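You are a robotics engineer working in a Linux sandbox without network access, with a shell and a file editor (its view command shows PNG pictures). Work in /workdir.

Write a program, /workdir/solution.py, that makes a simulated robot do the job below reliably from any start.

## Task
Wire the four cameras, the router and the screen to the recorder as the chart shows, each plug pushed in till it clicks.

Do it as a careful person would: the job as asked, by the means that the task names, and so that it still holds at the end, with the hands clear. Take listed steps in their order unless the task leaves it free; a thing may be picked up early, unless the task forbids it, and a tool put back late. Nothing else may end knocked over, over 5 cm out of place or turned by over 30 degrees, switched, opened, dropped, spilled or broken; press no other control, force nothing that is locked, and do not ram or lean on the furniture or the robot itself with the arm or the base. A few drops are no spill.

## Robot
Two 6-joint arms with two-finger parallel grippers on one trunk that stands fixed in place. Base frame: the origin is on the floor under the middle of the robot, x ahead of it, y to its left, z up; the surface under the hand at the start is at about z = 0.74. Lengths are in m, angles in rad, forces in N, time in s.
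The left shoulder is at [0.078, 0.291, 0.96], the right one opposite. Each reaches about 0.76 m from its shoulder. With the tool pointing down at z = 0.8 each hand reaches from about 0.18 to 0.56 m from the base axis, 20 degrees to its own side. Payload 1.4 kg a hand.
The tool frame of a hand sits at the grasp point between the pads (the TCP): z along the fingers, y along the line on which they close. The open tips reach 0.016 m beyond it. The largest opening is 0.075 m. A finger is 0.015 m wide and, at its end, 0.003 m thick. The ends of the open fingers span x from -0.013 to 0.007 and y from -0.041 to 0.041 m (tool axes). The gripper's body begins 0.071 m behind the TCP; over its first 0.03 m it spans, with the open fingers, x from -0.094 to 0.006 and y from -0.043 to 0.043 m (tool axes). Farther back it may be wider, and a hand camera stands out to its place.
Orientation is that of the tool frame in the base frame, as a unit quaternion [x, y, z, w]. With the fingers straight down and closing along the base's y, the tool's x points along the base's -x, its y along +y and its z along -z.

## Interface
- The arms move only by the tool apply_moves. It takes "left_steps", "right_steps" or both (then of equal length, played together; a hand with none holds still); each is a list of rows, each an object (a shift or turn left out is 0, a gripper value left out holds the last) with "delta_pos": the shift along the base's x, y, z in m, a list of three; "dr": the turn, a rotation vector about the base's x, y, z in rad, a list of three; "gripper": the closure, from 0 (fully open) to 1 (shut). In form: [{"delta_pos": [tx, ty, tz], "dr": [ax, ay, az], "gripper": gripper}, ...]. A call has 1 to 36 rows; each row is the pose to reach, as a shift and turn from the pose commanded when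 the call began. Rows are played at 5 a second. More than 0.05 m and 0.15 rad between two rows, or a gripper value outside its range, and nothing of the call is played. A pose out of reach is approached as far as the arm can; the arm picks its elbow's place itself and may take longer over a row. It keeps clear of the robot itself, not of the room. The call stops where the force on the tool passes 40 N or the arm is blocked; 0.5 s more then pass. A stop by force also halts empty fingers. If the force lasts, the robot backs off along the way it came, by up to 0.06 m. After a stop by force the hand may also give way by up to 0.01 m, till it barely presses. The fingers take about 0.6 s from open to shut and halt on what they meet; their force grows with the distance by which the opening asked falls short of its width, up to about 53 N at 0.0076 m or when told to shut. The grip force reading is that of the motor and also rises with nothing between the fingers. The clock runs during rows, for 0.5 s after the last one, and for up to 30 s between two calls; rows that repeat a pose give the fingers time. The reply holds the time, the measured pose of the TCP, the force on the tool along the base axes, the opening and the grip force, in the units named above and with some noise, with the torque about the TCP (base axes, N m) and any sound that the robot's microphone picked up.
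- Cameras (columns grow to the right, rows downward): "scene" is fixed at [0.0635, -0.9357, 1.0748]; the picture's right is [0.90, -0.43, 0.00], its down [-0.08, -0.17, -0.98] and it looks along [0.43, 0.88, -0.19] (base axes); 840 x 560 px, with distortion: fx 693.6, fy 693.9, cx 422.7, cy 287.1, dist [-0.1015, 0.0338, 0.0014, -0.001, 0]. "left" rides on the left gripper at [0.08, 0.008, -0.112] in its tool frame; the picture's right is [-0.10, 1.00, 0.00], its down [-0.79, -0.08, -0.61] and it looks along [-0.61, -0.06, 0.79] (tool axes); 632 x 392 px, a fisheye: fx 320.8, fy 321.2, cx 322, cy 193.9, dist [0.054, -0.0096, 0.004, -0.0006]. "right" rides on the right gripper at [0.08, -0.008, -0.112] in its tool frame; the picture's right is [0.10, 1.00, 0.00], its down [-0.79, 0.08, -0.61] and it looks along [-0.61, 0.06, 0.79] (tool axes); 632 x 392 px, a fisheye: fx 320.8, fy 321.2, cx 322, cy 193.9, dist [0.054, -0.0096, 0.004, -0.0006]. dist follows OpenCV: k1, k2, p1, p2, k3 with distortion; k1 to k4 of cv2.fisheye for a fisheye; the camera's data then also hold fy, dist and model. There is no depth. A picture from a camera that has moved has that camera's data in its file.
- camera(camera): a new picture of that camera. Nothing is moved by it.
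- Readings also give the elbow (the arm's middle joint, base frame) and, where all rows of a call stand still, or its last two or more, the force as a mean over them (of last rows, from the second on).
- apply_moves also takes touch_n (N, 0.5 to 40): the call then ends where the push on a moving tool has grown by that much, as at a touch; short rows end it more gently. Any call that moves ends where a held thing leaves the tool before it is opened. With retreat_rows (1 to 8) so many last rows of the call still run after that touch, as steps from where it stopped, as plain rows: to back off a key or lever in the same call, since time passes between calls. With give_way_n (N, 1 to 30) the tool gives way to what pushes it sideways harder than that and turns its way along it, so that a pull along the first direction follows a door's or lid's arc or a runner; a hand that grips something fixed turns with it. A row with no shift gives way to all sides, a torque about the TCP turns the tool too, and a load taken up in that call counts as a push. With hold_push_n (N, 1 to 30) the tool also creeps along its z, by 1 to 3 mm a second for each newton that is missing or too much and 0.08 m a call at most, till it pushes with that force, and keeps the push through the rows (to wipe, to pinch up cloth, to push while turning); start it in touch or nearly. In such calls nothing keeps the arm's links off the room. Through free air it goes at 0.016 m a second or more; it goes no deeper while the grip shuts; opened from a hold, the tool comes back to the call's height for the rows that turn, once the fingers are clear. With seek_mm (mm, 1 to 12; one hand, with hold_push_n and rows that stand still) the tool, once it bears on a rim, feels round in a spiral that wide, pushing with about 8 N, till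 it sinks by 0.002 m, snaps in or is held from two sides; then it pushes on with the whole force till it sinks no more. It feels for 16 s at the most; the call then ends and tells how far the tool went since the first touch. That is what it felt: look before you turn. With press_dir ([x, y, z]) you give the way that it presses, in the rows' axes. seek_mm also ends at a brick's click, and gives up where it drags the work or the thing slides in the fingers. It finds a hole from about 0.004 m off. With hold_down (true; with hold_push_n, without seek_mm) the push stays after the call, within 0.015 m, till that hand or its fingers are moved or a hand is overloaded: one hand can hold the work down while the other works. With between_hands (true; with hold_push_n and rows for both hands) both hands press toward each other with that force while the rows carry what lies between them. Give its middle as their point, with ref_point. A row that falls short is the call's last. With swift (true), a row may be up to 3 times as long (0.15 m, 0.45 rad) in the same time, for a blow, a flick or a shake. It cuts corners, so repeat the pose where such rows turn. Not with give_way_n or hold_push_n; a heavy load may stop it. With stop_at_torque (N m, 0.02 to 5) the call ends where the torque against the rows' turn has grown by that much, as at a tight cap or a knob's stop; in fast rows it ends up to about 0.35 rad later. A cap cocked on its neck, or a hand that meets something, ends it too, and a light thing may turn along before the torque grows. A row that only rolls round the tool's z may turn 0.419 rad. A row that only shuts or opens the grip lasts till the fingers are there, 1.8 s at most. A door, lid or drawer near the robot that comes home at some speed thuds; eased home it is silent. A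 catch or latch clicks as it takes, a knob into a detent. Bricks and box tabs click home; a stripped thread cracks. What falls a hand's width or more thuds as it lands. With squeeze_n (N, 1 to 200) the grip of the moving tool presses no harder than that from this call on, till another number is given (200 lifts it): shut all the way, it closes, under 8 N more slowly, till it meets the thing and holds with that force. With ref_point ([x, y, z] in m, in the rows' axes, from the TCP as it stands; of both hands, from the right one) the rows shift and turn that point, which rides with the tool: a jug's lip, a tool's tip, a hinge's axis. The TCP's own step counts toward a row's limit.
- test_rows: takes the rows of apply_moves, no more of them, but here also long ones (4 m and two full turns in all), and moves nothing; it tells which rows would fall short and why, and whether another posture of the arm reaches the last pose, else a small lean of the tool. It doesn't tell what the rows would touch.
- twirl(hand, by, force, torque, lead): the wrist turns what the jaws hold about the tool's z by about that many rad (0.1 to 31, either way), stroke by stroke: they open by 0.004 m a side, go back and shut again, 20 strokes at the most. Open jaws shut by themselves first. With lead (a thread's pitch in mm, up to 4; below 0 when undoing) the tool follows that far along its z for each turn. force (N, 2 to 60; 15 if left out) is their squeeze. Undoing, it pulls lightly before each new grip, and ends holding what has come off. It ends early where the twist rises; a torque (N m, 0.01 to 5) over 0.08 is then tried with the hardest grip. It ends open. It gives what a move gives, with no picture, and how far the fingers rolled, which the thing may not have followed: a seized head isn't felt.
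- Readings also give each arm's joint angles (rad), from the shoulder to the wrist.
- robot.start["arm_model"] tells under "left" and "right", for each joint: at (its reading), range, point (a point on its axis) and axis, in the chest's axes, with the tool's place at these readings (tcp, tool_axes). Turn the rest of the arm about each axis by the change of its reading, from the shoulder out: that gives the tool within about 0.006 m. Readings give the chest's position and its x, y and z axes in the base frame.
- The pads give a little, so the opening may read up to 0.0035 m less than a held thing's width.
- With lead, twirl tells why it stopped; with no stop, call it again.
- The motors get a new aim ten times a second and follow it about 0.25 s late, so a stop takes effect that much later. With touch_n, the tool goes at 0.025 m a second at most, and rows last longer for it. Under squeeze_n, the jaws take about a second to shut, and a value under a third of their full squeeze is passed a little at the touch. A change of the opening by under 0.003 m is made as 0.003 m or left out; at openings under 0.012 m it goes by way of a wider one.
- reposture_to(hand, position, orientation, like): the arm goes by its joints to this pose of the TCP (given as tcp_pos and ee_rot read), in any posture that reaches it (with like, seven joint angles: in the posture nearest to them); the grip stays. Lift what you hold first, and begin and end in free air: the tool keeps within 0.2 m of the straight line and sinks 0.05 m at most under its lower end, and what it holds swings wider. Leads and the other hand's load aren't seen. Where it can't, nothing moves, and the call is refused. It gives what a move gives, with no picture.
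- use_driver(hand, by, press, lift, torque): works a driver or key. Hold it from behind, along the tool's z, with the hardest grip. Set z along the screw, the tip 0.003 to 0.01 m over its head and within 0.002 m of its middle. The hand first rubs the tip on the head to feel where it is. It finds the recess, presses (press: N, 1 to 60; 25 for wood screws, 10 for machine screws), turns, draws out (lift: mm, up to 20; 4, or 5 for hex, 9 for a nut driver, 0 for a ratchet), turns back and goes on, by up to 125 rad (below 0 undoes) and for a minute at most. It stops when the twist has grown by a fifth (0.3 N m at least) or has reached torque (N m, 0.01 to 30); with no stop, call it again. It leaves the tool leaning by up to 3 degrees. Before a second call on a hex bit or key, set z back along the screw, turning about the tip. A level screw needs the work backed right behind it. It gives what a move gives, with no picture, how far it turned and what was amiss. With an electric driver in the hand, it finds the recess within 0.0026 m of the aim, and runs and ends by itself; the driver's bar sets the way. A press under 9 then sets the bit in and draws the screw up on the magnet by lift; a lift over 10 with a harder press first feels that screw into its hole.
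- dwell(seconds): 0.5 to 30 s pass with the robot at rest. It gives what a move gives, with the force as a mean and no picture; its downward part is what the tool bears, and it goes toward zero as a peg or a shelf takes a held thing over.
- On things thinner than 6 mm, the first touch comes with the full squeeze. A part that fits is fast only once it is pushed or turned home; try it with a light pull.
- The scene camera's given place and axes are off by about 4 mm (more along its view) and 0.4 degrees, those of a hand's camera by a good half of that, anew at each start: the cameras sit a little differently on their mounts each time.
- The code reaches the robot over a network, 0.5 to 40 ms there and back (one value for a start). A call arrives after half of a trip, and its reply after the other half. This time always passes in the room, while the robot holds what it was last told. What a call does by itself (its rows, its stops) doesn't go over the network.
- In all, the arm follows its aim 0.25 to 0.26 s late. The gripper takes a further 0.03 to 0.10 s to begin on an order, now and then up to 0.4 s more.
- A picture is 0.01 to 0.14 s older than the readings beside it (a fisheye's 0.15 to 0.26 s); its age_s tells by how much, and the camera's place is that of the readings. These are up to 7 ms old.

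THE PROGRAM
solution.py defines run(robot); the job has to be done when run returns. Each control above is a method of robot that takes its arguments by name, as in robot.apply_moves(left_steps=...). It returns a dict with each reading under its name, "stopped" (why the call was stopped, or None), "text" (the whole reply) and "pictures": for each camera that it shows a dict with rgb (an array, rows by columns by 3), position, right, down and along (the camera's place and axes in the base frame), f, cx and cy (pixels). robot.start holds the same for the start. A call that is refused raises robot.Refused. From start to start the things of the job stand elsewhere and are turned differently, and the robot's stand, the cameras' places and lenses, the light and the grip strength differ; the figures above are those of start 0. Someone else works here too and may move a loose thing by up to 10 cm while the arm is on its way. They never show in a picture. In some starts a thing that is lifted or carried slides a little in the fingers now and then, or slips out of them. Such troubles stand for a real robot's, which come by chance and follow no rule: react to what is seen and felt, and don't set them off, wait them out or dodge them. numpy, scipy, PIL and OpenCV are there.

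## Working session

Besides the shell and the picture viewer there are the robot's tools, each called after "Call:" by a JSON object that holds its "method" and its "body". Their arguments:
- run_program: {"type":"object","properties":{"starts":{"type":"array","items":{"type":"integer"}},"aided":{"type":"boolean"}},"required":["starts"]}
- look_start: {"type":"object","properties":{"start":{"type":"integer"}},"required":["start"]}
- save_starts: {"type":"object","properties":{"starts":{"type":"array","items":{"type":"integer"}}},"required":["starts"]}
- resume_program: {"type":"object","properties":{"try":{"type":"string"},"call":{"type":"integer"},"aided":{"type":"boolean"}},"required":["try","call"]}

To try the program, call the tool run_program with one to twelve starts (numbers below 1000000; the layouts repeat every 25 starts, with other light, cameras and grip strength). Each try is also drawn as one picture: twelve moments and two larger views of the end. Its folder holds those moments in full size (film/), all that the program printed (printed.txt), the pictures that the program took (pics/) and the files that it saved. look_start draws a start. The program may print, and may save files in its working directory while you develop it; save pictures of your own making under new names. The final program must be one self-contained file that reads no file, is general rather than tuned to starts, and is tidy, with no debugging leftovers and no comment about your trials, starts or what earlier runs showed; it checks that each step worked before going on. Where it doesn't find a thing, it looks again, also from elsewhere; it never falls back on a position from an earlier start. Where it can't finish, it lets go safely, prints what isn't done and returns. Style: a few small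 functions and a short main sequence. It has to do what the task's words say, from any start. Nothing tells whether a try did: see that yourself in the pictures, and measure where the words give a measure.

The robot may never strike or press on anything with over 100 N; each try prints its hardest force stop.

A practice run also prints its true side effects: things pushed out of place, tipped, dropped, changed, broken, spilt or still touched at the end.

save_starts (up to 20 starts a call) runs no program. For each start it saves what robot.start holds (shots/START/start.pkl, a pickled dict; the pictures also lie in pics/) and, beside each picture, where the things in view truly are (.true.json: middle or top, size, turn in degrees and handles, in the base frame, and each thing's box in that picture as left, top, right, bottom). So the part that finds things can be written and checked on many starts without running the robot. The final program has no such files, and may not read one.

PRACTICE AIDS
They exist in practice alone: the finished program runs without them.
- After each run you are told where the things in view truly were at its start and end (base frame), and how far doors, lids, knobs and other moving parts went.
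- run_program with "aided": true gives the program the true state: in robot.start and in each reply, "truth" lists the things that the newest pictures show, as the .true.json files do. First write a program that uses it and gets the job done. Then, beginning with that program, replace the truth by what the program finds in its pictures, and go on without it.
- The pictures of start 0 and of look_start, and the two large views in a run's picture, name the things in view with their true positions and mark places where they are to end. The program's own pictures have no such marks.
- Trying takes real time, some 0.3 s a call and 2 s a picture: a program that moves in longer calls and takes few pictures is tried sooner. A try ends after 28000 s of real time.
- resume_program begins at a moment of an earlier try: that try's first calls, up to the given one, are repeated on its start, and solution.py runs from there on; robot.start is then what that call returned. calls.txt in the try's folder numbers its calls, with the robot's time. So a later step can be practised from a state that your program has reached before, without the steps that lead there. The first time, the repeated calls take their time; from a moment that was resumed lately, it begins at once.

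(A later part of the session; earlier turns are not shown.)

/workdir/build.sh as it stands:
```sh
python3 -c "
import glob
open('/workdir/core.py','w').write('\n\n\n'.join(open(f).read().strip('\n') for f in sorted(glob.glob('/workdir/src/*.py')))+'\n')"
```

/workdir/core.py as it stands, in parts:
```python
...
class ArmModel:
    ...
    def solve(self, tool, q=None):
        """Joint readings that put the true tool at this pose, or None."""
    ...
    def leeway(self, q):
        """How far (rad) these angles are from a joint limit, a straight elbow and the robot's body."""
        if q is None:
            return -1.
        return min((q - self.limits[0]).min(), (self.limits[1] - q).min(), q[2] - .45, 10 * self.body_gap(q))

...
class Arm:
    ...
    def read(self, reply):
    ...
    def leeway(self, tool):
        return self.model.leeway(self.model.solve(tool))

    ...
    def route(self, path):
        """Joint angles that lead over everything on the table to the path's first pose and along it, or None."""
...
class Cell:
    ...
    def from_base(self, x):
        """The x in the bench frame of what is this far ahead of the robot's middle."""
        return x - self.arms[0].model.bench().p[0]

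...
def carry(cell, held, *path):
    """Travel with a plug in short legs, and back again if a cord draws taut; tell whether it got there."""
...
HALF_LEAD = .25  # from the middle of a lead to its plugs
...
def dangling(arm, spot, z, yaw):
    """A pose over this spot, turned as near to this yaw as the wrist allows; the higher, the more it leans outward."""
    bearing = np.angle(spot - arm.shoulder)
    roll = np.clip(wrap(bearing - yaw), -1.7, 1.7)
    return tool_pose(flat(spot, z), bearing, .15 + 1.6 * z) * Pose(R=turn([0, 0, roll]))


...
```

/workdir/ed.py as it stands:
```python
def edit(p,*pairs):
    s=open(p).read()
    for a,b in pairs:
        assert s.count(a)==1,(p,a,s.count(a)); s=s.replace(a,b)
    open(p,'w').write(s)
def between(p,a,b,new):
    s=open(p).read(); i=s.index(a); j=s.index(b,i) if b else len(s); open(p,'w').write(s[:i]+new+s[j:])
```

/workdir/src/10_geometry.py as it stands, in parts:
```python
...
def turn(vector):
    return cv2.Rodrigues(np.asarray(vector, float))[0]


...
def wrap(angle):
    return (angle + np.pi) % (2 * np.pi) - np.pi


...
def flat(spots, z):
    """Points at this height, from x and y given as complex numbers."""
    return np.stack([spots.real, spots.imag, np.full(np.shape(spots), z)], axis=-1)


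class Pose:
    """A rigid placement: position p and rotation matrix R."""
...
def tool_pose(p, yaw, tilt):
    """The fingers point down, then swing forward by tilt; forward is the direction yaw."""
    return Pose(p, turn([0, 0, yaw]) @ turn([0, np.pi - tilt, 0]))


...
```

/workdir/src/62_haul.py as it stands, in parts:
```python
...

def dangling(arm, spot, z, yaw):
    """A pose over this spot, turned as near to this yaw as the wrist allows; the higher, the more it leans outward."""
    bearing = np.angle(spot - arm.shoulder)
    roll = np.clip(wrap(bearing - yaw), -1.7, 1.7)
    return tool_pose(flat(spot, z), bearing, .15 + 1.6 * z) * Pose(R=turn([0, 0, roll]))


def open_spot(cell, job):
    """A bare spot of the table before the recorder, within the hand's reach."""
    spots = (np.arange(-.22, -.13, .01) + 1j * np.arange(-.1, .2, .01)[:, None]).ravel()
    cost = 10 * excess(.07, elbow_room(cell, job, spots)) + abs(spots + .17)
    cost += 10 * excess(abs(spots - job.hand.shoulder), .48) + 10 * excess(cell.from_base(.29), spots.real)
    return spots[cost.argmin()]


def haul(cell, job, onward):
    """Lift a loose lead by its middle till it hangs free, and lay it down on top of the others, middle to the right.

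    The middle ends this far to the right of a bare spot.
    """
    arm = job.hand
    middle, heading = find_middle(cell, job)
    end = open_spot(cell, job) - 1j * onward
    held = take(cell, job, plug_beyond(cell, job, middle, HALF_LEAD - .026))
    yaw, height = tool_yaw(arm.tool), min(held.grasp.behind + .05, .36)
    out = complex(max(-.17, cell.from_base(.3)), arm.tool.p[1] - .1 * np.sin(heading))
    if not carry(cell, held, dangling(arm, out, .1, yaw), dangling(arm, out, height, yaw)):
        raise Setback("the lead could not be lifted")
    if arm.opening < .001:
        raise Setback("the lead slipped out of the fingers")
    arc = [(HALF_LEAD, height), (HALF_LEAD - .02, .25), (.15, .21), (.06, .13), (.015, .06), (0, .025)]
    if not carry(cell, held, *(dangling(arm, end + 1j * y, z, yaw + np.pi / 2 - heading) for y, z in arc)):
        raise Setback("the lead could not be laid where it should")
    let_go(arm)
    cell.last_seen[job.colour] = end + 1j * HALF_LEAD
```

```bash
cd /workdir && cat src/65_regrip.py src/70_insert.py
```

```text
# ---------------------------------------------------------------- taking a plug anew, with the other hand's help

LOOSE = .036  # an opening in which a plug can be turned


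def end_on(helper, roll, back=0.):
    """The helper's tool in the frame of a plug whose nose it holds; without roll it holds the narrow sides."""
    return Pose(R=turn([roll * helper.sign, 0, 0])) * tool_pose((.032 + back, 0, 0), np.pi, np.pi / 2)


def meeting_place(cell, held, helper):
    """A pose for the plug, near where it lay, in which both hands reach it with room to spare; or None."""
    arm = held.arm
    across = turn([0, 0, helper.sign * np.pi / 2]) @ turn([0, -.4, 0])
    plugs = [arm.model.bench().inverse() * Pose((x, arm.sign * y, .87), across)
             for x in (.31, .35, .39) for y in (-.1, -.05, 0, .05, .1, .15)]
    grips = [(arm, held.grip), (arm, grip_on())]
    grips += [(helper, end_on(helper, roll, back)) for roll in (0, np.pi / 2) for back in (0, .06)]
    for plug in sorted(plugs, key=lambda plug: abs(plug.spot - held.taken_from.spot)):
        if all(cell.clearance(plug * grip, LOOSE) > .02 and hand.leeway(plug * grip) > .2 for hand, grip in grips):
            return plug
    return None


def hold_nose(helper, plug, roll):
    """Let the helper take the nose of a plug in this pose; tell whether it has it."""
    far, near, round_tip, goal = (plug * end_on(helper, roll, back) for back in (.06, .03, .005, 0))
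    if not helper.travel(far, near, opening=LOOSE):
        return False
    helper.look()
    helper.creep(round_tip, near.p - round_tip.p)
    helper.set_fingers(.02)
    helper.move(goal, free=False)
    helper.set_fingers(0)
    return helper.opening > .002


def grip_anew(held, plug):
    """Shut the fingers on a plug that the helper holds in about this pose."""
    arm = held.arm
    view = arm.look()
    camera = arm.model.camera()
    seen, plainness = see_held([view], held.job.colour, camera.inverse() * plug, .008)
    goal = Pose(camera(seen.p) if plainness > .3 else plug.p, plug.R) * grip_on()
    arm.creep(goal, -.008 * goal.R[:, 2])
    arm.set_fingers(0)
    held.grasp = Grasp(arm, LOOSE)
    held.sits_at(grip_on().inverse())


def regrip(cell, held):
    """Have the other hand hold the plug and roll it flat, to take it better; tell whether that was done."""
    arm, helper = held.arm, cell.arms[held.arm.sign > 0]
    place = nose_is_free(held.grip) and meeting_place(cell, held, helper)
    if not (place and carry(cell, held, place * held.grip)):
        return False
    held.check()
    arm.look()
    plug = arm.tool * held.grip.inverse()
    try:
        if not hold_nose(helper, plug, np.pi / 2 if held.lies_flat() or held.on_edge() else np.pi / 4):
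            return False
        arm.set_fingers(LOOSE)
        arm.move(plug * grip_on())
        likely = 0 if helper.opening > 2 * held.shape.nose_top + .001 else np.pi / 2
        for roll in (likely, np.pi / 2 - likely, likely, np.pi / 4):
            arm.set_fingers(LOOSE)
            helper.move(plug * end_on(helper, roll))
            grip_anew(held, plug)
            if held.lies_flat():
                return True
        held.check()
        return False
    finally:
        helper.set_fingers(.026)
        helper.move(helper.tool * Pose((0, 0, -.06)))
        helper.park()


# ---------------------------------------------------------------- plugging in

def inspect(cell, held):
    """See the plug against two patches of the table; tell whether it sits well in the fingers."""
    if not held.lies_flat():
        return False
    arm, held.views = held.arm, []
    (x, y, _), yaw = arm.tool.p, tool_yaw(arm.tool)
    for z, tilt, swing in ((.085, .3, 0), (.1, .4, .25)):
        heading = yaw - np.copysign(swing, yaw)
        pose = tool_pose((min(x, -.05 - .12 * np.cos(heading)), y, z), heading, tilt)
        if not carry(cell, held, arm.aloft(pose)):
            carry(cell, held, arm.aloft(Pose(pose.p, arm.tool.R)))
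        held.check()
        held.views.append(arm.look())
    return held.measure() and can_plug_in(cell, arm, held.grip, held.job, -.001)


def feed(held, offset, depth, force):
    """Bring the nose straight forward to this depth, or lightly against what it meets on the way."""
    arm, error = held.arm, held.nose_error
    goals = [arm.tool.shifted(*(x, *offset) - error) for x in np.linspace(error[0], depth, 10)[1:]]
    aims = [arm.aim + arm.angles(goal) - arm.model.q for goal in goals]
    arm.play(aims + [aims[-1] + share * force * arm.strain(held.nose) for share in (.5, 1, 1)])
    held.check()


def feel_front(held, aside):
    """Touch the device beside the socket, to learn how far the nose stands out; tell whether it was felt."""
    feed(held, (aside, 0), .008, 2)
    held.arm.look()
    depth = held.depth
    if abs(depth) < .01:
        held.move_on(-depth)
    return abs(depth) < .01


def line_up(held, offset):
    """Bring the nose to just before the socket's mouth; tell whether it is there and the plug sits as it did."""
    for _ in range(4):
        held.arm.creep(held.tool_at(-.004, *offset), (-.016, 0, 0))
        held.check()
        if np.linalg.norm(held.slip(held.arm.look())) > .0013:
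            return False
        if all(abs(held.nose_error[1:] - offset) < (.0006, .001)):
            break
    return all(abs(held.nose_error[1:] - offset) < .003)


def enter(held, offset):
    """Feed the nose in; if too high, it slides down the front into the socket.  Tell whether it may be in."""
    feed(held, offset, .01, 2)
    depth, _, height = held.nose_error
    return depth > .001 and -.004 < height < .006


def square_up(held):
    """With the nose in the socket, take the plug to lie on the line from its rear face to the socket's middle."""
    held.check()
    held.in_camera = held.in_camera.shifted(*held.slip(held.arm.look()))
    pitch = held.nose_error[2] / (2 * held.shape.half[0] + held.shape.nose)
    held.in_camera = tipped(held.in_camera, held.shape, .7 * pitch)
    return abs(pitch) < .15


def rocked(held, plug, angle):
    """Poses of the tool that rock the plug once about its nose, up and down and a little from side to side."""
    nose = Pose((held.shape.half[0] + held.shape.nose, 0, 0))
    phases = np.linspace(0, 2 * np.pi, 11 if angle else 5)[1:]
    turns = [Pose(R=turn([0, angle * np.sin(phase), angle / 2 * np.sin(2 * phase)])) for phase in phases]
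    return [plug * nose * rock * nose.inverse() * held.grip for rock in turns]


def press_home(cell, held):
    """Push ever harder till the plug clicks or goes no deeper; tell whether it is home."""
    arm, clicks, force = held.arm, held.arm.clicks, 2
    pushes = (6, 0), (10, 0), (13, 0), (16, 0), (16, .03), (19, .03), (22, .04), (24, .02)
    for harder, rock in pushes:
        if arm.clicks > clicks or not square_up(held):
            break
        force = harder * arm.push(rocked(held, held.job.plug_at(held.depth + .002), rock), held.nose, force, harder)
        if not force or (force >= 10 and held.depth < .001):
            break
    arm.push([arm.tool] * 5, held.nose, force, 0)
    if arm.clicks > clicks and held.depth > .005:
        cell.pops_at_click[held.job.socket] = cell.pops
        return True
    return force == pushes[-1][0] and held.depth > held.shape.nose - .003


def draw_out(held):
    """Draw the nose straight back from the socket."""
    for force in (0, -4):
        depths = np.linspace(max(held.depth, -.014), -.014, 6)
        held.arm.push([held.tool_at(depth) for depth in depths], held.nose, 0, force)
        if held.depth < -.003:
            break
    held.arm.push([held.arm.tool] * 3, held.nose, 0, 0)
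    held.check()
    if held.depth > -.003:
        raise Setback("the plug sticks in the socket")


def leave_home(cell, held):
    """Let go of a plug that is home, and see that it stays."""
    let_go(held.arm)
    cell.begun.discard(held.job.socket)
    if held.job.seen_empty(held.arm.look()):
        raise Setback("the plug came out again")
    cell.filled.add(held.job.socket)


def plug_in(cell, held):
    """Carry the plug to its socket, push it home and let go; tell whether that was done."""
    socket = held.job.socket
    aside = -np.copysign(.009, SOCKET_Y[socket])
    for offset in ((0, .001), (0, .0025), (0, -.0005)):
        if not (inspect(cell, held) or (regrip(cell, held) and inspect(cell, held))):
            return False
        if not carry(cell, held, held.tool_at(-.028, aside), held.tool_at(-.012, aside)):
            continue
        held.arm.look()
        if feel_front(held, aside) and line_up(held, offset):
            cell.begun.add(socket)
            if enter(held, offset) and press_home(cell, held):
                leave_home(cell, held)
                return True
        draw_out(held)
        cell.begun.discard(socket)
    return False


def press_again(cell, job):
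    """Grip a plug that stands in its socket and push it straight home."""
    grasp = Grasp(arm_for(cell, job), .034)
    arm, plug = grasp.arm, job.plug_at(job.shape.nose - .002)
    if not cell.travel(arm, grasp.tool(plug, .025), opening=grasp.opening):
        raise Setback("the way to the socket is barred")
    arm.look()
    arm.creep(grasp.tool(plug, -.001), (0, 0, .01))
    arm.set_fingers(0)
    held = Held(job, grasp, plug, grasp.grip.inverse())
    if not held.gripped():
        cell.begun.discard(job.socket)
        raise Setback("no plug stands in the socket")
    for first, last in pairwise((0, 8, 14, 18, 21, 0)):
        arm.push([arm.tool] * 5, held.nose, first, last)
    leave_home(cell, held)
```

```bash
cd /workdir && sed -n 70,129p src/10_geometry.py; cat > t48.py <<'E'
from dev import *
import glob
cell=pickle.load(open(sorted(glob.glob('runs/034_start149/state_*'))[0],'rb'))[0]; L,Rr=cell.arms
print(L.model.limits)
heading=np.radians(-103); end=np.complex128(-.15+.03j); height=.312
for yd in range(-180,180,20):
    yaw=np.radians(yd)
    top=dangling(L,np.complex128(-.147+.495j),height,yaw)
    L.model.q=L.model.solve(top)
    if L.model.q is None: print(yd,'no top'); continue
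    arc = [(HALF_LEAD, height), (HALF_LEAD - .02, .25), (.15, .21), (.06, .13), (.015, .06), (0, .025)]
    path=[dangling(L, end + 1j * y, z, yaw + np.pi / 2 - heading) for y, z in arc]
    print(yd,L.model.q.round(2),bool(L.route(path)),['%.2f'%L.leeway(p) for p in path],[None if L.model.solve(p) is None else '%.2f'%L.model.solve(p)[5] for p in path])
E
python3 t48.py
```

```text
    def __call__(self, points):
        return np.asarray(points) @ self.R.T + self.p

    def inverse(self):
        return Pose(-self.p @ self.R, self.R.T)

    def shifted(self, x=0., y=0., z=0.):
        return Pose(self.p + (x, y, z), self.R)

    def nudged(self, step):
        """This pose after a shift and a turn (six numbers) in its own axes."""
        return self * Pose(step[:3], turn(step[3:]))

    def step_to(self, other):
        between = self.inverse() * other
        return np.r_[between.p, turn_vector(between.R)]

    @property
    def spot(self):
        return complex(*self.p[:2])

    @property
    def heading(self):
        return np.arctan2(self.R[1, 0], self.R[0, 0])


def level(p, yaw=0.):
    return Pose(p, turn([0, 0, yaw]))


def tool_pose(p, yaw, tilt):
    """The fingers point down, then swing forward by tilt; forward is the direction yaw."""
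    return Pose(p, turn([0, 0, yaw]) @ turn([0, np.pi - tilt, 0]))


def tool_yaw(tool):
    return np.arctan2(-tool.R[0, 1], tool.R[1, 1])


def slopes(function, x, h=1e-5):
    """The value of a vector function and its Jacobian."""
    value = function(x)
    return value, np.stack([(function(x + h * e) - value) / h for e in np.eye(len(x))], axis=1)


def robust_fit(misfit, x, information, rounds=6):
    """Minimise misfit (in standard deviations) with a Gaussian prior about zero; outliers fade."""
    for k in range(rounds):
        e, J = slopes(misfit, x)
        scale = max(2., 1.5 * np.median(abs(e))) if k < rounds - 2 else 2.
        w = 1 / (1 + (e / scale) ** 2)
        known = J.T @ (J * w[:, None]) + information
        x = x - np.linalg.solve(known, J.T @ (w * e) + information @ x)
    return x, np.linalg.inv(known)


def peak_offset(a, b, c):
    return (a - c) / (2 * (a - 2 * b + c) - 1e-9)


[[-2.6 -1.5  0.  -1.5  0.  -2.1]
 [ 3.   2.1  3.1  1.5  3.1  2.1]]
-180 [-0.7 -0.6  2.1  0.9  1.4  1.4] True ['0.59', '0.74', '0.89', '0.95', '0.46', '0.29'] ['0.52', '0.58', '0.80', '0.99', '1.06', '1.09']
-160 [-0.7 -0.6  2.1  0.9  1.4  1.4] True ['0.60', '0.74', '0.86', '0.74', '0.58', '0.41'] ['0.82', '0.89', '1.12', '1.32', '1.40', '1.43']
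-140 [-0.1 -0.6  2.1  0.9  1.7 -1.5] True ['0.60', '0.75', '0.60', '0.52', '0.51', '0.47'] ['1.13', '1.21', '1.46', '1.54', '1.55', '1.56']
-120 [-0.1 -0.6  2.1  0.9  1.7 -1.5] True ['0.61', '0.60', '0.56', '0.52', '0.51', '0.47'] ['1.45', '1.46', '1.50', '1.54', '1.55', '1.56']
-100 [-0.1 -0.6  2.1  0.9  1.7 -1.5] True ['0.61', '0.60', '0.56', '0.52', '0.51', '0.47'] ['1.45', '1.46', '1.50', '1.54', '1.55', '1.56']
-80 [-0.1 -0.6  2.1  0.9  1.7 -1.5] True ['0.61', '0.60', '0.56', '0.52', '0.51', '0.47'] ['1.45', '1.46', '1.50', '1.54', '1.55', '1.56']
-60 [-0.1 -0.5  2.1  0.9  1.7 -1.3] False ['0.61', '0.60', '0.56', '0.45', '0.16', '0.15'] ['1.45', '1.46', '1.50', '-1.61', '-1.62', '-1.63']
-40 [-0.2 -0.5  2.   0.9  1.7 -1. ] False ['0.61', '0.53', '0.49', '0.45', '0.16', '0.15'] ['1.45', '-1.53', '-1.57', '-1.61', '-1.62', '-1.63']
-20 [-0.2 -0.5  2.   0.9  1.7 -0.7] True ['0.54', '0.53', '0.49', '0.45', '0.16', '0.15'] ['-1.52', '-1.53', '-1.57', '-1.61', '-1.62', '-1.63']
0 [-0.3 -0.4  2.   0.9  1.6 -0.4] True ['0.54', '0.53', '0.49', '0.45', '0.16', '0.15'] ['-1.52', '-1.53', '-1.57', '-1.61', '-1.62', '-1.63']
20 [-0.4 -0.4  2.   0.9  1.6 -0.1] True ['0.54', '0.53', '0.49', '0.49', '0.20', '0.19'] ['-1.52', '-1.53', '-1.57', '-1.57', '-1.52', '-1.50']
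40 [-0.5 -0.4  2.   0.9  1.5  0.2] True ['0.54', '0.53', '0.70', '0.70', '0.37', '0.35'] ['-1.52', '-1.53', '-1.36', '-1.23', '-1.18', '-1.16']
60 [-0.6 -0.4  2.   0.9  1.5  0.5] True ['0.60', '0.75', '0.89', '0.88', '0.59', '0.56'] ['-1.26', '-1.21', '-1.04', '-0.90', '-0.85', '-0.83']
80 [-0.6 -0.5  2.   0.9  1.4  0.8] True ['0.60', '0.74', '0.88', '0.93', '0.78', '0.80'] ['-0.94', '-0.89', '-0.72', '-0.58', '-0.53', '-0.51']
100 [-0.7 -0.5  2.1  0.9  1.4  1.1] True ['0.59', '0.74', '0.87', '0.98', '0.79', '0.74'] ['-0.64', '-0.59', '-0.41', '-0.27', '-0.21', '-0.20']
120 [-0.7 -0.6  2.1  0.9  1.4  1.4] True ['0.59', '0.68', '0.86', '0.93', '0.57', '0.49'] ['-0.35', '-0.29', '-0.11', '0.04', '0.10', '0.12']
140 [-0.7 -0.6  2.1  0.9  1.4  1.4] True ['0.58', '0.61', '0.86', '0.86', '0.44', '0.32'] ['-0.06', '-0.00', '0.19', '0.35', '0.42', '0.44']
160 [-0.7 -0.6  2.1  0.9  1.4  1.4] True ['0.59', '0.72', '0.87', '0.88', '0.41', '0.25'] ['0.23', '0.29', '0.49', '0.67', '0.74', '0.76']
```

```bash
cd /workdir && cat > tmp/e1.py <<'E'
from ed import *
p='src/62_haul.py'
between(p,'def dangling(','def open_spot(','''def dangling(arm, yaw, places):
    """Poses at these spots and heights, turned as near to this yaw as the wrist allows; high ones lean outward."""
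    roll = Pose(R=turn([0, 0, np.clip(wrap(np.angle(places[-1][0] - arm.shoulder) - yaw), -1.7, 1.7)]))
    return [tool_pose(flat(spot, z), np.angle(spot - arm.shoulder), .15 + 1.6 * z) * roll for spot, z in places]


''')
edit(p,('abs(spots + .17)','abs(spots + .19)'),
('np.arange(-.22, -.13, .01)','np.arange(-.23, -.135, .01)'),
('carry(cell, held, dangling(arm, out, .1, yaw), dangling(arm, out, height, yaw))','carry(cell, held, *dangling(arm, yaw, [(out, .1), (out, height)]))'),
('carry(cell, held, *(dangling(arm, end + 1j * y, z, yaw + np.pi / 2 - heading) for y, z in arc))','carry(cell, held, *dangling(arm, yaw + np.pi / 2 - heading, [(end + 1j * y, z) for y, z in arc]))'))
E
python3 -c "exec(open('tmp/e1.py').read())"; sh build.sh; rm tmp/quick; python3 smoke.py -l; cat smoke.py; cat > t48.py <<'E'
from dev import *
import glob
for d in sorted(glob.glob('runs/034_*')):
  cell=pickle.load(open(sorted(glob.glob(d+'/state_*'))[0],'rb'))[0]; L,Rr=cell.arms; o=[]
  for arm,y0,y1,heading in ((L,.5,.03,-1.7),(L,.35,-.05,-1.4),(Rr,-.1,-.22,1.5),(Rr,-.05,-.1,1.3)):
    x=max(-.17,cell.from_base(.3)); end=complex(max(-.19,cell.from_base(.29)),y1); height=.33; s=''
    for yd in range(-180,180,30):
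        yaw=np.radians(yd)
        up=dangling(arm,yaw,[(complex(x,y0),.1),(complex(x,y0),height)])
        arm.model.q=arm.model.solve(up[0])
        if arm.model.q is None: s+='n'; continue
        r=arm.route(up)
        if not r: s+='u'; continue
        arm.model.q=r[-1]
        arc = [(HALF_LEAD, height), (HALF_LEAD - .02, .25), (.15, .21), (.06, .13), (.015, .06), (0, .025)]
        s+='.x'[not arm.route(dangling(arm, yaw + np.pi / 2 - heading, [(end + 1j * y, z) for y, z in arc]))]
    o.append(s)
  print(d[-3:],o)
E
python3 t48.py
```

```text
# undefined / unused names, attributes, long lines; then the first calls against a recorded run
import ast,builtins,sys,os,re,tempfile
src=open('/workdir/core.py').read(); t=ast.parse(src); import core
N=list(ast.walk(t))
bound={n.id for n in N if isinstance(n,ast.Name) and isinstance(n.ctx,ast.Store)}|{n.arg for n in N if isinstance(n,ast.arg)}
import symtable
def walk(s):
    for y in s.get_symbols():
        if y.is_global() and y.is_referenced() and not hasattr(core,y.get_name()) and not hasattr(builtins,y.get_name()): print('UNDEFINED',s.get_name(),y.get_name())
    for c in s.get_children(): walk(c)
walk(symtable.symtable(src,'core','exec'))
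for name in {n.name for n in N if isinstance(n,(ast.FunctionDef,ast.ClassDef))}|bound|{a.asname or a.name for n in N if isinstance(n,(ast.Import,ast.ImportFrom)) for a in n.names}:
    if len(re.findall(r'\b'+name+r'\b',src))<2 and not name.startswith('_'): print('unused',name)
for i,l in enumerate(src.split('\n')):
    if len(l)>120 and '-l' in sys.argv: print('long',i+1,len(l))
import tracer; from dev import *
import glob
d=sorted(glob.glob('/workdir/runs/028_*'))[0]; C=calls(d); pics=sorted(glob.glob(d+'/pics/*.png'))
class Done(Exception): pass
class Fake:
    Refused=KeyError; start=C[0][2]; i=0
    def apply_moves(s,**k): s.i+=1; return C[s.i][2]
    def camera(s,**k): raise Done
os.chdir(tempfile.mkdtemp())
try: tracer.main(Fake())
except Done: print('smoke ok',file=sys.stderr)
127 ['............', '............', '............', '............']
133 ['............', '.........xxx', '............', '............']
135 ['............', '............', '............', '............']
136 ['............', '............', '............', '............']
138 ['............', '............', '............', '............']
140 ['............', '..........xx', '............', '............']
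141 ['............', 'xx......xxxx', '............', '............']
143 ['............', '............', '............', '............']
145 ['............', 'xxxxxxxxxxxx', '............', '............']
147 ['............', '............', '............', '............']
148 ['............', '............', '............', '.....xxxx...']
149 ['............', '............', '............', '............']smoke ok
```

Call:
{"method": "run_program", "body": {"starts": [152,158,160,161,163,165,166,168,170,172,173,174]}}

```text
start 152: the program ran to its end; ended at 975 s after 676 calls; force stops 0; side effects: none; picture: runs/036_start152/film.png
truly, at the start (base frame, m): blue lead middle [0.224, 0.17, 0.743]; blue plug middle [0.188, 0.023, 0.746], turned 174.0 degrees; blue plug middle [0.228, 0.019, 0.746], turned 174.0 degrees; yellow lead middle [0.261, -0.312, 0.744]; yellow plug middle [0.29, -0.163, 0.746], turned -19.0 degrees; yellow plug middle [0.322, -0.177, 0.746], turned -13.0 degrees; green lead middle [0.227, -0.254, 0.743]; green plug middle [0.203, -0.104, 0.746], turned 2.0 degrees; green plug middle [0.243, -0.106, 0.746], turned -4.0 degrees; red lead middle [0.291, 0.183, 0.743]; red plug middle [0.28, 0.033, 0.746], turned -177.0 degrees; red plug middle [0.32, 0.035, 0.746], turned -177.0 degrees; white lead middle [0.364, 0.238, 0.743]; white plug middle [0.361, 0.087, 0.746], turned -174.0 degrees; white plug middle [0.401, 0.091, 0.746], turned -174.0 degrees; black lead middle [0.344, -0.177, 0.743]
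truly, at the end (base frame, m): blue lead middle [0.299, 0.14, 0.761]; blue plug middle [0.437, 0.029, 0.785], turned -90.0 degrees; blue plug middle [0.436, 0.25, 0.785], turned -90.0 degrees; yellow lead middle [0.337, 0.179, 0.78]; yellow plug middle [0.436, 0.325, 0.785], turned -91.0 degrees; yellow plug middle [0.436, -0.017, 0.785], turned -90.0 degrees; green lead middle [0.325, -0.244, 0.766]; green plug middle [0.436, -0.063, 0.785], turned -89.0 degrees; green plug middle [0.436, -0.425, 0.785], turned -91.0 degrees; red lead middle [0.311, -0.222, 0.762]; red plug middle [0.436, -0.35, 0.785], turned -91.0 degrees; red plug middle [0.436, -0.109, 0.784], turned -90.0 degrees; white lead middle [0.292, 0.125, 0.766]; white plug middle [0.436, 0.075, 0.785], turned -91.0 degrees; white plug middle [0.435, 0.162, 0.785], turned -90.0 degrees; black lead middle [0.309, -0.252, 0.76]

start 158: the program ran to its end; ended at 2195 s after 1356 calls; force stops 4, the hardest at 51 N; side effects: none; picture: runs/036_start158/film.png
truly, at the start (base frame, m): blue lead middle [0.295, 0.03, 0.743]; blue plug middle [0.26, -0.117, 0.746], turned 174.0 degrees; blue plug middle [0.3, -0.121, 0.746], turned 174.0 degrees; yellow lead middle [0.359, -0.434, 0.743]; yellow plug middle [0.34, -0.285, 0.746], turned 0.0 degrees; yellow plug middle [0.38, -0.285, 0.746], turned 0.0 degrees; green lead middle [0.22, -0.376, 0.743]; green plug middle [0.255, -0.229, 0.746], turned -21.0 degrees; green plug middle [0.293, -0.244, 0.746], turned -21.0 degrees; red lead middle [0.395, 0.134, 0.743]; red plug middle [0.338, -0.006, 0.746], turned 165.0 degrees; red plug middle [0.376, -0.016, 0.746], turned 165.0 degrees; white lead middle [0.462, 0.035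, 0.744]; white plug middle [0.419, -0.102, 0.746], turned 158.0 degrees; white plug middle [0.456, -0.117, 0.746], turned 158.0 degrees; black lead middle [0.409, -0.358, 0.743]
truly, at the end (base frame, m): blue lead middle [0.349, 0.04, 0.768]; blue plug middle [0.486, -0.071, 0.785], turned -90.0 degrees; blue plug middle [0.486, 0.149, 0.785], turned -89.0 degrees; yellow lead middle [0.411, 0.007, 0.771]; yellow plug middle [0.484, -0.117, 0.785], turned -91.0 degrees; green lead middle [0.389, -0.348, 0.761]; green plug middle [0.486, -0.162, 0.785], turned -92.0 degrees; green plug middle [0.486, -0.525, 0.785], turned -92.0 degrees; red lead middle [0.397, -0.269, 0.772]; red plug middle [0.486, -0.45, 0.785], turned -90.0 degrees; red plug middle [0.463, -0.148, 0.748], turned 145.0 degrees; white lead middle [0.422, -0.076, 0.777]; white plug middle [0.486, -0.026, 0.785], turned 91.0 degrees; white plug middle [0.484, 0.061, 0.785], turned -88.0 degrees; black lead middle [0.388, -0.228, 0.772]; black plug middle [0.484, -0.254, 0.785], turned -94.0 degrees

start 160: the program ran to its end; ended at 885 s after 602 calls; force stops 1, the hardest at 40 N; side effects: none; picture: runs/036_start160/film.png
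truly, at the start (base frame, m): blue lead middle [0.288, 0.261, 0.743]; blue plug middle [0.266, 0.111, 0.746], turned 179.0 degrees; blue plug middle [0.306, 0.111, 0.746], turned 179.0 degrees; yellow lead middle [0.354, -0.243, 0.743]; yellow plug middle [0.334, -0.094, 0.746], turned 0.0 degrees; yellow plug middle [0.374, -0.094, 0.746], turned 0.0 degrees; green lead middle [0.288, -0.229, 0.743]; green plug middle [0.26, -0.081, 0.746], turned 3.0 degrees; green plug middle [0.3, -0.079, 0.746], turned 3.0 degrees; red lead middle [0.36, 0.263, 0.744]; red plug middle [0.341, 0.113, 0.746], turned -180.0 degrees; red plug middle [0.381, 0.114, 0.746], turned -179.0 degrees; white lead middle [0.378, 0.14, 0.743]; white plug middle [0.36, -0.01, 0.746], turned -179.0 degrees; white plug middle [0.4, -0.009, 0.746], turned -179.0 degrees; black lead middle [0.444, -0.242, 0.743]
truly, at the end (base frame, m): blue lead middle [0.349, 0.141, 0.761]; blue plug middle [0.487, 0.029, 0.785], turned -90.0 degrees; blue plug middle [0.487, 0.25, 0.785], turned -90.0 degrees; yellow lead middle [0.38, 0.148, 0.758]; yellow plug middle [0.486, 0.325, 0.785], turned -89.0 degrees; yellow plug middle [0.486, -0.017, 0.785], turned -91.0 degrees; green lead middle [0.377, -0.244, 0.762]; green plug middle [0.486, -0.063, 0.785], turned -90.0 degrees; green plug middle [0.486, -0.425, 0.785], turned -91.0 degrees; red lead middle [0.352, -0.216, 0.762]; red plug middle [0.486, -0.35, 0.785], turned -91.0 degrees; red plug middle [0.486, -0.109, 0.785], turned -90.0 degrees; white lead middle [0.371, 0.159, 0.759]; white plug middle [0.486, 0.075, 0.785], turned -90.0 degrees; white plug middle [0.486, 0.162, 0.785], turned -89.0 degrees; black lead middle [0.34, -0.202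, 0.759]

start 161: the program ran to its end; ended at 867 s after 590 calls; force stops 0; side effects: none; picture: runs/036_start161/film.png
truly, at the start (base frame, m): blue lead middle [0.313, 0.198, 0.743]; blue plug middle [0.268, 0.054, 0.746], turned 170.0 degrees; blue plug middle [0.307, 0.047, 0.746], turned 170.0 degrees; yellow lead middle [0.36, -0.293, 0.744]; yellow plug middle [0.334, -0.144, 0.746], turned 0.0 degrees; yellow plug middle [0.374, -0.144, 0.746], turned 1.0 degrees; green lead middle [0.288, -0.206, 0.743]; green plug middle [0.228, -0.077, 0.746], turned 32.0 degrees; green plug middle [0.262, -0.055, 0.746], turned 32.0 degrees; red lead middle [0.323, 0.089, 0.744]; red plug middle [0.315, -0.06, 0.746], turned -175.0 degrees; red plug middle [0.355, -0.057, 0.746], turned -175.0 degrees; white lead middle [0.422, 0.118, 0.743]; white plug middle [0.392, -0.03, 0.746], turned 176.0 degrees; white plug middle [0.432, -0.032, 0.746], turned 176.0 degrees; black lead middle [0.417, -0.317, 0.744]
truly, at the end (base frame, m): blue lead middle [0.348, 0.09, 0.763]; blue plug middle [0.486, -0.021, 0.785], turned -90.0 degrees; blue plug middle [0.486, 0.2, 0.785], turned -89.0 degrees; yellow lead middle [0.381, 0.075, 0.766]; yellow plug middle [0.486, 0.274, 0.785], turned -88.0 degrees; yellow plug middle [0.486, -0.068, 0.785], turned -89.0 degrees; green lead middle [0.376, -0.292, 0.764]; green plug middle [0.486, -0.114, 0.785], turned -89.0 degrees; green plug middle [0.486, -0.475, 0.785], turned -91.0 degrees; red lead middle [0.35, -0.287, 0.765]; red plug middle [0.486, -0.159, 0.785], turned 90.0 degrees; red plug middle [0.485, -0.4, 0.785], turned 89.0 degrees; white lead middle [0.343, 0.084, 0.759]; white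 plug middle [0.486, 0.025, 0.785], turned -91.0 degrees; white plug middle [0.486, 0.111, 0.785], turned -89.0 degrees; black lead middle [0.386, -0.168, 0.766]

start 163: the program ran to its end; ended at 1019 s after 683 calls; force stops 0; side effects: none; picture: runs/036_start163/film.png
truly, at the start (base frame, m): blue lead middle [0.36, 0.2, 0.743]; blue plug middle [0.295, 0.063, 0.746], turned 157.0 degrees; blue plug middle [0.329, 0.054, 0.747], turned 159.0 degrees; yellow lead middle [0.398, -0.251, 0.746]; yellow plug middle [0.385, -0.104, 0.746], turned -5.0 degrees; yellow plug middle [0.418, -0.101, 0.746], turned -4.0 degrees; green lead middle [0.392, -0.267, 0.745]; green plug middle [0.303, -0.148, 0.746], turned 26.0 degrees; green plug middle [0.336, -0.125, 0.747], turned 29.0 degrees; red lead middle [0.375, 0.14, 0.745]; red plug middle [0.378, -0.008, 0.746], turned -176.0 degrees; red plug middle [0.416, -0.007, 0.746], turned -172.0 degrees; white lead middle [0.501, 0.217, 0.743]; white plug middle [0.466, 0.075, 0.746], turned 165.0 degrees; white plug middle [0.505, 0.064, 0.746], turned 165.0 degrees; black lead middle [0.437, -0.243, 0.746]
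truly, at the end (base frame, m): blue lead middle [0.418, 0.137, 0.764]; blue plug middle [0.536, 0.249, 0.785], turned -89.0 degrees; blue plug middle [0.535, 0.029, 0.785], turned -90.0 degrees; yellow lead middle [0.466, 0.101, 0.771]; yellow plug middle [0.536, 0.324, 0.785], turned -88.0 degrees; yellow plug middle [0.536, -0.017, 0.785], turned -89.0 degrees; green lead middle [0.455, -0.21, 0.765]; green plug middle [0.536, -0.063, 0.785], turned -90.0 degrees; green plug middle [0.536, -0.424, 0.785], turned -92.0 degrees; red lead middle [0.419, -0.224, 0.762]; red plug middle [0.536, -0.109, 0.785], turned -90.0 degrees; red plug middle [0.535, -0.349, 0.785], turned -92.0 degrees; white lead middle [0.394, 0.096, 0.756]; white plug middle [0.536, 0.075, 0.785], turned -90.0 degrees; white plug middle [0.536, 0.161, 0.785], turned -88.0 degrees; black lead middle [0.456, -0.126, 0.765]

start 165: the program ran to its end; ended at 2133 s after 1283 calls; force stops 0; side effects: none; picture: runs/036_start165/film.png
truly, at the start (base frame, m): blue lead middle [0.345, 0.082, 0.743]; blue plug middle [0.278, -0.048, 0.746], turned 152.0 degrees; blue plug middle [0.313, -0.067, 0.746], turned 152.0 degrees; yellow lead middle [0.404, -0.294, 0.744]; yellow plug middle [0.384, -0.145, 0.746], turned 0.0 degrees; yellow plug middle [0.424, -0.144, 0.746], turned 0.0 degrees; green lead middle [0.359, -0.37, 0.744]; green plug middle [0.29, -0.232, 0.746], turned 22.0 degrees; green plug middle [0.324, -0.228, 0.746], turned 19.0 degrees; red lead middle [0.427, 0.201, 0.743]; red plug middle [0.387, 0.056, 0.746], turned 171.0 degrees; red plug middle [0.425, 0.05, 0.747], turned 173.0 degrees; white lead middle [0.459, 0.095, 0.744]; white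 plug middle [0.441, -0.053, 0.746], turned 178.0 degrees; white plug middle [0.481, -0.055, 0.746], turned 178.0 degrees; black lead middle [0.495, -0.323, 0.743]
truly, at the end (base frame, m): blue lead middle [0.399, 0.08, 0.767]; blue plug middle [0.536, -0.022, 0.785], turned -89.0 degrees; blue plug middle [0.536, 0.2, 0.786], turned -89.0 degrees; yellow lead middle [0.459, 0.06, 0.775]; yellow plug middle [0.536, 0.274, 0.785], turned 92.0 degrees; yellow plug middle [0.535, -0.066, 0.785], turned 87.0 degrees; green lead middle [0.421, -0.27, 0.761]; green plug middle [0.438, -0.055, 0.793], turned -112.0 degrees; green plug middle [0.536, -0.474, 0.785], turned -92.0 degrees; red lead middle [0.399, -0.279, 0.764]; red plug middle [0.536, -0.4, 0.785], turned -92.0 degrees; red plug middle [0.536, -0.159, 0.785], turned -89.0 degrees; white lead middle [0.404, 0.096, 0.756]; white plug middle [0.536, 0.025, 0.785], turned -91.0 degrees; white plug middle [0.536, 0.111, 0.785], turned -88.0 degrees; black lead middle [0.39, -0.252, 0.759]

start 166: the program ran to its end; ended at 2137 s after 1496 calls; force stops 0; side effects: dc blue lead a on the floor; dc blue lead b on the floor; picture: runs/036_start166/film.png
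truly, at the start (base frame, m): blue lead middle [0.406, 0.018, 0.746]; blue plug middle [0.302, -0.09, 0.746], turned 148.0 degrees; blue plug middle [0.336, -0.111, 0.746], turned 148.0 degrees; yellow lead middle [0.498, -0.424, 0.744]; yellow plug middle [0.482, -0.274, 0.746], turned -2.0 degrees; yellow plug middle [0.522, -0.275, 0.746], turned -2.0 degrees; green lead middle [0.363, -0.335, 0.743]; green plug middle [0.366, -0.184, 0.746], turned -8.0 degrees; green plug middle [0.405, -0.19, 0.746], turned -8.0 degrees; red lead middle [0.338, 0.137, 0.743]; red plug middle [0.373, -0.01, 0.746], turned -159.0 degrees; red plug middle [0.41, 0.004, 0.746], turned -159.0 degrees; white lead middle [0.467, 0.037, 0.743]; white plug middle [0.403, -0.094, 0.746], turned 152.0 degrees; white plug middle [0.438, -0.113, 0.746], turned 152.0 degrees; black lead middle [0.487, -0.341, 0.743]
truly, at the end (base frame, m): blue lead middle [0.077, -0.494, 0.004]; blue plug middle [0.147, -0.35, 0.006], turned -57.0 degrees; yellow lead middle [0.461, 0.006, 0.777]; yellow plug middle [0.536, 0.224, 0.785], turned -88.0 degrees; yellow plug middle [0.536, -0.117, 0.785], turned -89.0 degrees; green lead middle [0.426, -0.344, 0.763]; green plug middle [0.536, -0.164, 0.785], turned -89.0 degrees; green plug middle [0.536, -0.525, 0.785], turned -91.0 degrees; red lead middle [0.417, -0.33, 0.764]; red plug middle [0.536, -0.209, 0.785], turned -90.0 degrees; red plug middle [0.536, -0.45, 0.785], turned -91.0 degrees; white lead middle [0.398, 0.015, 0.758]; white plug middle [0.536, -0.025, 0.785], turned -91.0 degrees; white plug middle [0.536, 0.061, 0.785], turned -88.0 degrees; black lead middle [0.458, -0.219, 0.769]; black plug middle [0.534, -0.256, 0.784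], turned -88.0 degrees

start 168: the program ran to its end; ended at 1104 s after 754 calls; force stops 0; side effects: none; picture: runs/036_start168/film.png
truly, at the start (base frame, m): blue lead middle [0.25, 0.15, 0.742]; blue plug middle [0.292, 0.005, 0.746], turned -156.0 degrees; blue plug middle [0.329, 0.022, 0.746], turned -156.0 degrees; yellow lead middle [0.404, -0.243, 0.743]; yellow plug middle [0.384, -0.094, 0.746], turned 0.0 degrees; yellow plug middle [0.424, -0.094, 0.746], turned 0.0 degrees; green lead middle [0.284, -0.266, 0.743]; green plug middle [0.3, -0.116, 0.746], turned -14.0 degrees; green plug middle [0.338, -0.125, 0.746], turned -14.0 degrees; red lead middle [0.446, 0.221, 0.743]; red plug middle [0.371, 0.093, 0.746], turned 163.0 degrees; red plug middle [0.416, 0.07, 0.747], turned 162.0 degrees; white lead middle [0.455, 0.139, 0.744]; white plug middle [0.431, -0.011, 0.746], turned -179.0 degrees; white plug middle [0.471, -0.01, 0.746], turned 177.0 degrees; black lead middle [0.497, -0.272, 0.743]
truly, at the end (base frame, m): blue lead middle [0.412, 0.139, 0.763]; blue plug middle [0.536, 0.249, 0.785], turned -89.0 degrees; blue plug middle [0.536, 0.029, 0.785], turned -90.0 degrees; yellow lead middle [0.464, 0.138, 0.77]; yellow plug middle [0.536, 0.324, 0.785], turned -88.0 degrees; yellow plug middle [0.536, -0.018, 0.785], turned -90.0 degrees; green lead middle [0.426, -0.244, 0.764]; green plug middle [0.536, -0.063, 0.785], turned -89.0 degrees; green plug middle [0.536, -0.425, 0.785], turned -92.0 degrees; red lead middle [0.415, -0.228, 0.765]; red plug middle [0.536, -0.109, 0.785], turned -90.0 degrees; red plug middle [0.535, -0.349, 0.785], turned -92.0 degrees; white lead middle [0.412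, 0.144, 0.764]; white plug middle [0.536, 0.075, 0.785], turned -92.0 degrees; white plug middle [0.536, 0.161, 0.785], turned -89.0 degrees; black lead middle [0.393, -0.188, 0.757]

start 170: the program ran to its end; ended at 980 s after 662 calls; force stops 0; side effects: none; picture: runs/036_start170/film.png
truly, at the start (base frame, m): blue lead middle [0.215, 0.019, 0.743]; blue plug middle [0.211, -0.132, 0.746], turned -174.0 degrees; blue plug middle [0.251, -0.127, 0.746], turned -174.0 degrees; yellow lead middle [0.382, -0.397, 0.745]; yellow plug middle [0.346, -0.255, 0.746], turned 7.0 degrees; yellow plug middle [0.374, -0.244, 0.746], turned 1.0 degrees; green lead middle [0.293, -0.343, 0.743]; green plug middle [0.254, -0.194, 0.746], turned 8.0 degrees; green plug middle [0.295, -0.195, 0.746], turned 7.0 degrees; red lead middle [0.377, 0.032, 0.744]; red plug middle [0.333, -0.112, 0.746], turned 169.0 degrees; red plug middle [0.369, -0.118, 0.746], turned 178.0 degrees; white lead middle [0.423, 0.013, 0.744]; white plug middle [0.428, -0.138, 0.746], turned -176.0 degrees; white plug middle [0.464, -0.131, 0.746], turned -170.0 degrees; black lead middle [0.421, -0.453, 0.743]
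truly, at the end (base frame, m): blue lead middle [0.348, -0.009, 0.763]; blue plug middle [0.486, -0.121, 0.785], turned -90.0 degrees; blue plug middle [0.486, 0.1, 0.785], turned -89.0 degrees; yellow lead middle [0.37, 0.004, 0.764]; yellow plug middle [0.486, 0.175, 0.785], turned -89.0 degrees; yellow plug middle [0.486, -0.167, 0.785], turned -91.0 degrees; green lead middle [0.378, -0.394, 0.76]; green plug middle [0.486, -0.213, 0.785], turned -89.0 degrees; green plug middle [0.486, -0.575, 0.785], turned -91.0 degrees; red lead middle [0.375, -0.376, 0.769]; red plug middle [0.486, -0.5, 0.785], turned -91.0 degrees; red plug middle [0.486, -0.259, 0.785], turned -90.0 degrees; white lead middle [0.346, -0.021, 0.758]; white plug middle [0.486, -0.075, 0.785], turned -90.0 degrees; white plug middle [0.486, 0.012, 0.785], turned -89.0 degrees; black lead middle [0.341, -0.35, 0.758]

start 172: the program ran to its end; ended at 1046 s after 696 calls; force stops 0; side effects: none; picture: runs/036_start172/film.png
truly, at the start (base frame, m): blue lead middle [0.297, 0.241, 0.744]; blue plug middle [0.284, 0.09, 0.746], turned -177.0 degrees; blue plug middle [0.324, 0.093, 0.746], turned -177.0 degrees; yellow lead middle [0.442, -0.311, 0.744]; yellow plug middle [0.384, -0.179, 0.746], turned 13.0 degrees; yellow plug middle [0.415, -0.157, 0.746], turned 16.0 degrees; green lead middle [0.383, -0.204, 0.743]; green plug middle [0.303, -0.08, 0.746], turned 23.0 degrees; green plug middle [0.336, -0.058, 0.746], turned 26.0 degrees; red lead middle [0.353, 0.247, 0.743]; red plug middle [0.386, 0.101, 0.746], turned -161.0 degrees; red plug middle [0.424, 0.114, 0.746], turned -159.0 degrees; white lead middle [0.462, 0.166, 0.743]; white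 plug middle [0.461, 0.013, 0.746], turned -164.0 degrees; white plug middle [0.5, 0.024, 0.746], turned -164.0 degrees; black lead middle [0.497, -0.215, 0.743]
truly, at the end (base frame, m): blue lead middle [0.416, 0.131, 0.767]; blue plug middle [0.536, 0.249, 0.785], turned -89.0 degrees; blue plug middle [0.536, 0.029, 0.785], turned -90.0 degrees; yellow lead middle [0.421, 0.151, 0.761]; yellow plug middle [0.536, 0.324, 0.785], turned -88.0 degrees; yellow plug middle [0.536, -0.017, 0.785], turned -91.0 degrees; green lead middle [0.43, -0.248, 0.774]; green plug middle [0.536, -0.064, 0.785], turned 91.0 degrees; green plug middle [0.536, -0.425, 0.785], turned -92.0 degrees; red lead middle [0.426, -0.241, 0.767]; red plug middle [0.536, -0.35, 0.785], turned -91.0 degrees; red plug middle [0.536, -0.109, 0.785], turned -91.0 degrees; white lead middle [0.391, 0.112, 0.757]; white plug middle [0.536, 0.075, 0.785], turned -90.0 degrees; white plug middle [0.536, 0.161, 0.785], turned -89.0 degrees; black lead middle [0.4, -0.226, 0.76]

start 173: the program ran to its end; ended at 1574 s after 1047 calls; force stops 1, the hardest at 40 N; side effects: none; picture: runs/036_start173/film.png
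truly, at the start (base frame, m): blue lead middle [0.316, 0.22, 0.744]; blue plug middle [0.275, 0.066, 0.746], turned 170.0 degrees; blue plug middle [0.314, 0.079, 0.746], turned 165.0 degrees; yellow lead middle [0.376, -0.274, 0.743]; yellow plug middle [0.383, -0.123, 0.746], turned -10.0 degrees; yellow plug middle [0.422, -0.13, 0.746], turned -10.0 degrees; green lead middle [0.315, -0.174, 0.743]; green plug middle [0.33, -0.024, 0.746], turned -13.0 degrees; green plug middle [0.369, -0.033, 0.746], turned -13.0 degrees; red lead middle [0.366, 0.255, 0.744]; red plug middle [0.375, 0.098, 0.746], turned -171.0 degrees; red plug middle [0.418, 0.123, 0.746], turned -179.0 degrees; white lead middle [0.478, 0.236, 0.743]; white plug middle [0.466, 0.086, 0.746], turned -177.0 degrees; white plug middle [0.506, 0.088, 0.746], turned -177.0 degrees; black lead middle [0.456, -0.182, 0.743]
truly, at the end (base frame, m): blue lead middle [0.399, 0.191, 0.762]; blue plug middle [0.536, 0.079, 0.785], turned -90.0 degrees; blue plug middle [0.536, 0.3, 0.785], turned -90.0 degrees; yellow lead middle [0.446, 0.168, 0.765]; yellow plug middle [0.536, 0.375, 0.785], turned -89.0 degrees; yellow plug middle [0.536, 0.032, 0.785], turned -88.0 degrees; green lead middle [0.438, -0.19, 0.77]; green plug middle [0.536, -0.014, 0.785], turned -89.0 degrees; red lead middle [0.499, -0.194, 0.783]; red plug middle [0.536, -0.3, 0.785], turned 90.0 degrees; red plug middle [0.536, -0.059, 0.785], turned 91.0 degrees; white lead middle [0.393, 0.181, 0.755]; white plug middle [0.536, 0.125, 0.785], turned -91.0 degrees; white plug middle [0.536, 0.212, 0.785], turned -90.0 degrees; black lead middle [0.434, -0.071, 0.763]; black plug middle [0.534, -0.104, 0.785], turned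 -93.0 degrees

start 174: the program ran to its end; ended at 1493 s after 986 calls; force stops 0; side effects: none; picture: runs/036_start174/film.png
truly, at the start (base frame, m): blue lead middle [0.248, 0.137, 0.743]; blue plug middle [0.176, 0.005, 0.746], turned 159.0 degrees; blue plug middle [0.213, -0.009, 0.746], turned 159.0 degrees; yellow lead middle [0.304, -0.293, 0.743]; yellow plug middle [0.284, -0.144, 0.746], turned 0.0 degrees; yellow plug middle [0.324, -0.144, 0.746], turned 0.0 degrees; green lead middle [0.221, -0.36, 0.743]; green plug middle [0.213, -0.209, 0.746], turned -5.0 degrees; green plug middle [0.253, -0.212, 0.746], turned -5.0 degrees; red lead middle [0.334, 0.198, 0.744]; red plug middle [0.286, 0.056, 0.746], turned 171.0 degrees; red plug middle [0.324, 0.046, 0.746], turned 172.0 degrees; white lead middle [0.363, 0.189, 0.745]; white plug middle [0.384, 0.047, 0.746], turned -161.0 degrees; white plug middle [0.414, 0.043, 0.746], turned -166.0 degrees; black lead middle [0.373, -0.311, 0.743]
truly, at the end (base frame, m): blue lead middle [0.313, 0.129, 0.76]; blue plug middle [0.436, -0.021, 0.785], turned -90.0 degrees; blue plug middle [0.436, 0.199, 0.785], turned -89.0 degrees; yellow lead middle [0.331, 0.103, 0.765]; yellow plug middle [0.436, 0.274, 0.785], turned -88.0 degrees; yellow plug middle [0.436, -0.066, 0.785], turned -92.0 degrees; green lead middle [0.37, -0.314, 0.764]; green plug middle [0.435, -0.114, 0.785], turned -89.0 degrees; green plug middle [0.436, -0.474, 0.785], turned -92.0 degrees; red lead middle [0.307, -0.283, 0.767]; red plug middle [0.436, -0.4, 0.785], turned -91.0 degrees; red plug middle [0.436, -0.159, 0.785], turned -90.0 degrees; white lead middle [0.322, 0.132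, 0.76]; white plug middle [0.436, 0.025, 0.785], turned -91.0 degrees; white plug middle [0.435, 0.112, 0.785], turned -90.0 degrees; black lead middle [0.341, -0.325, 0.765]
```

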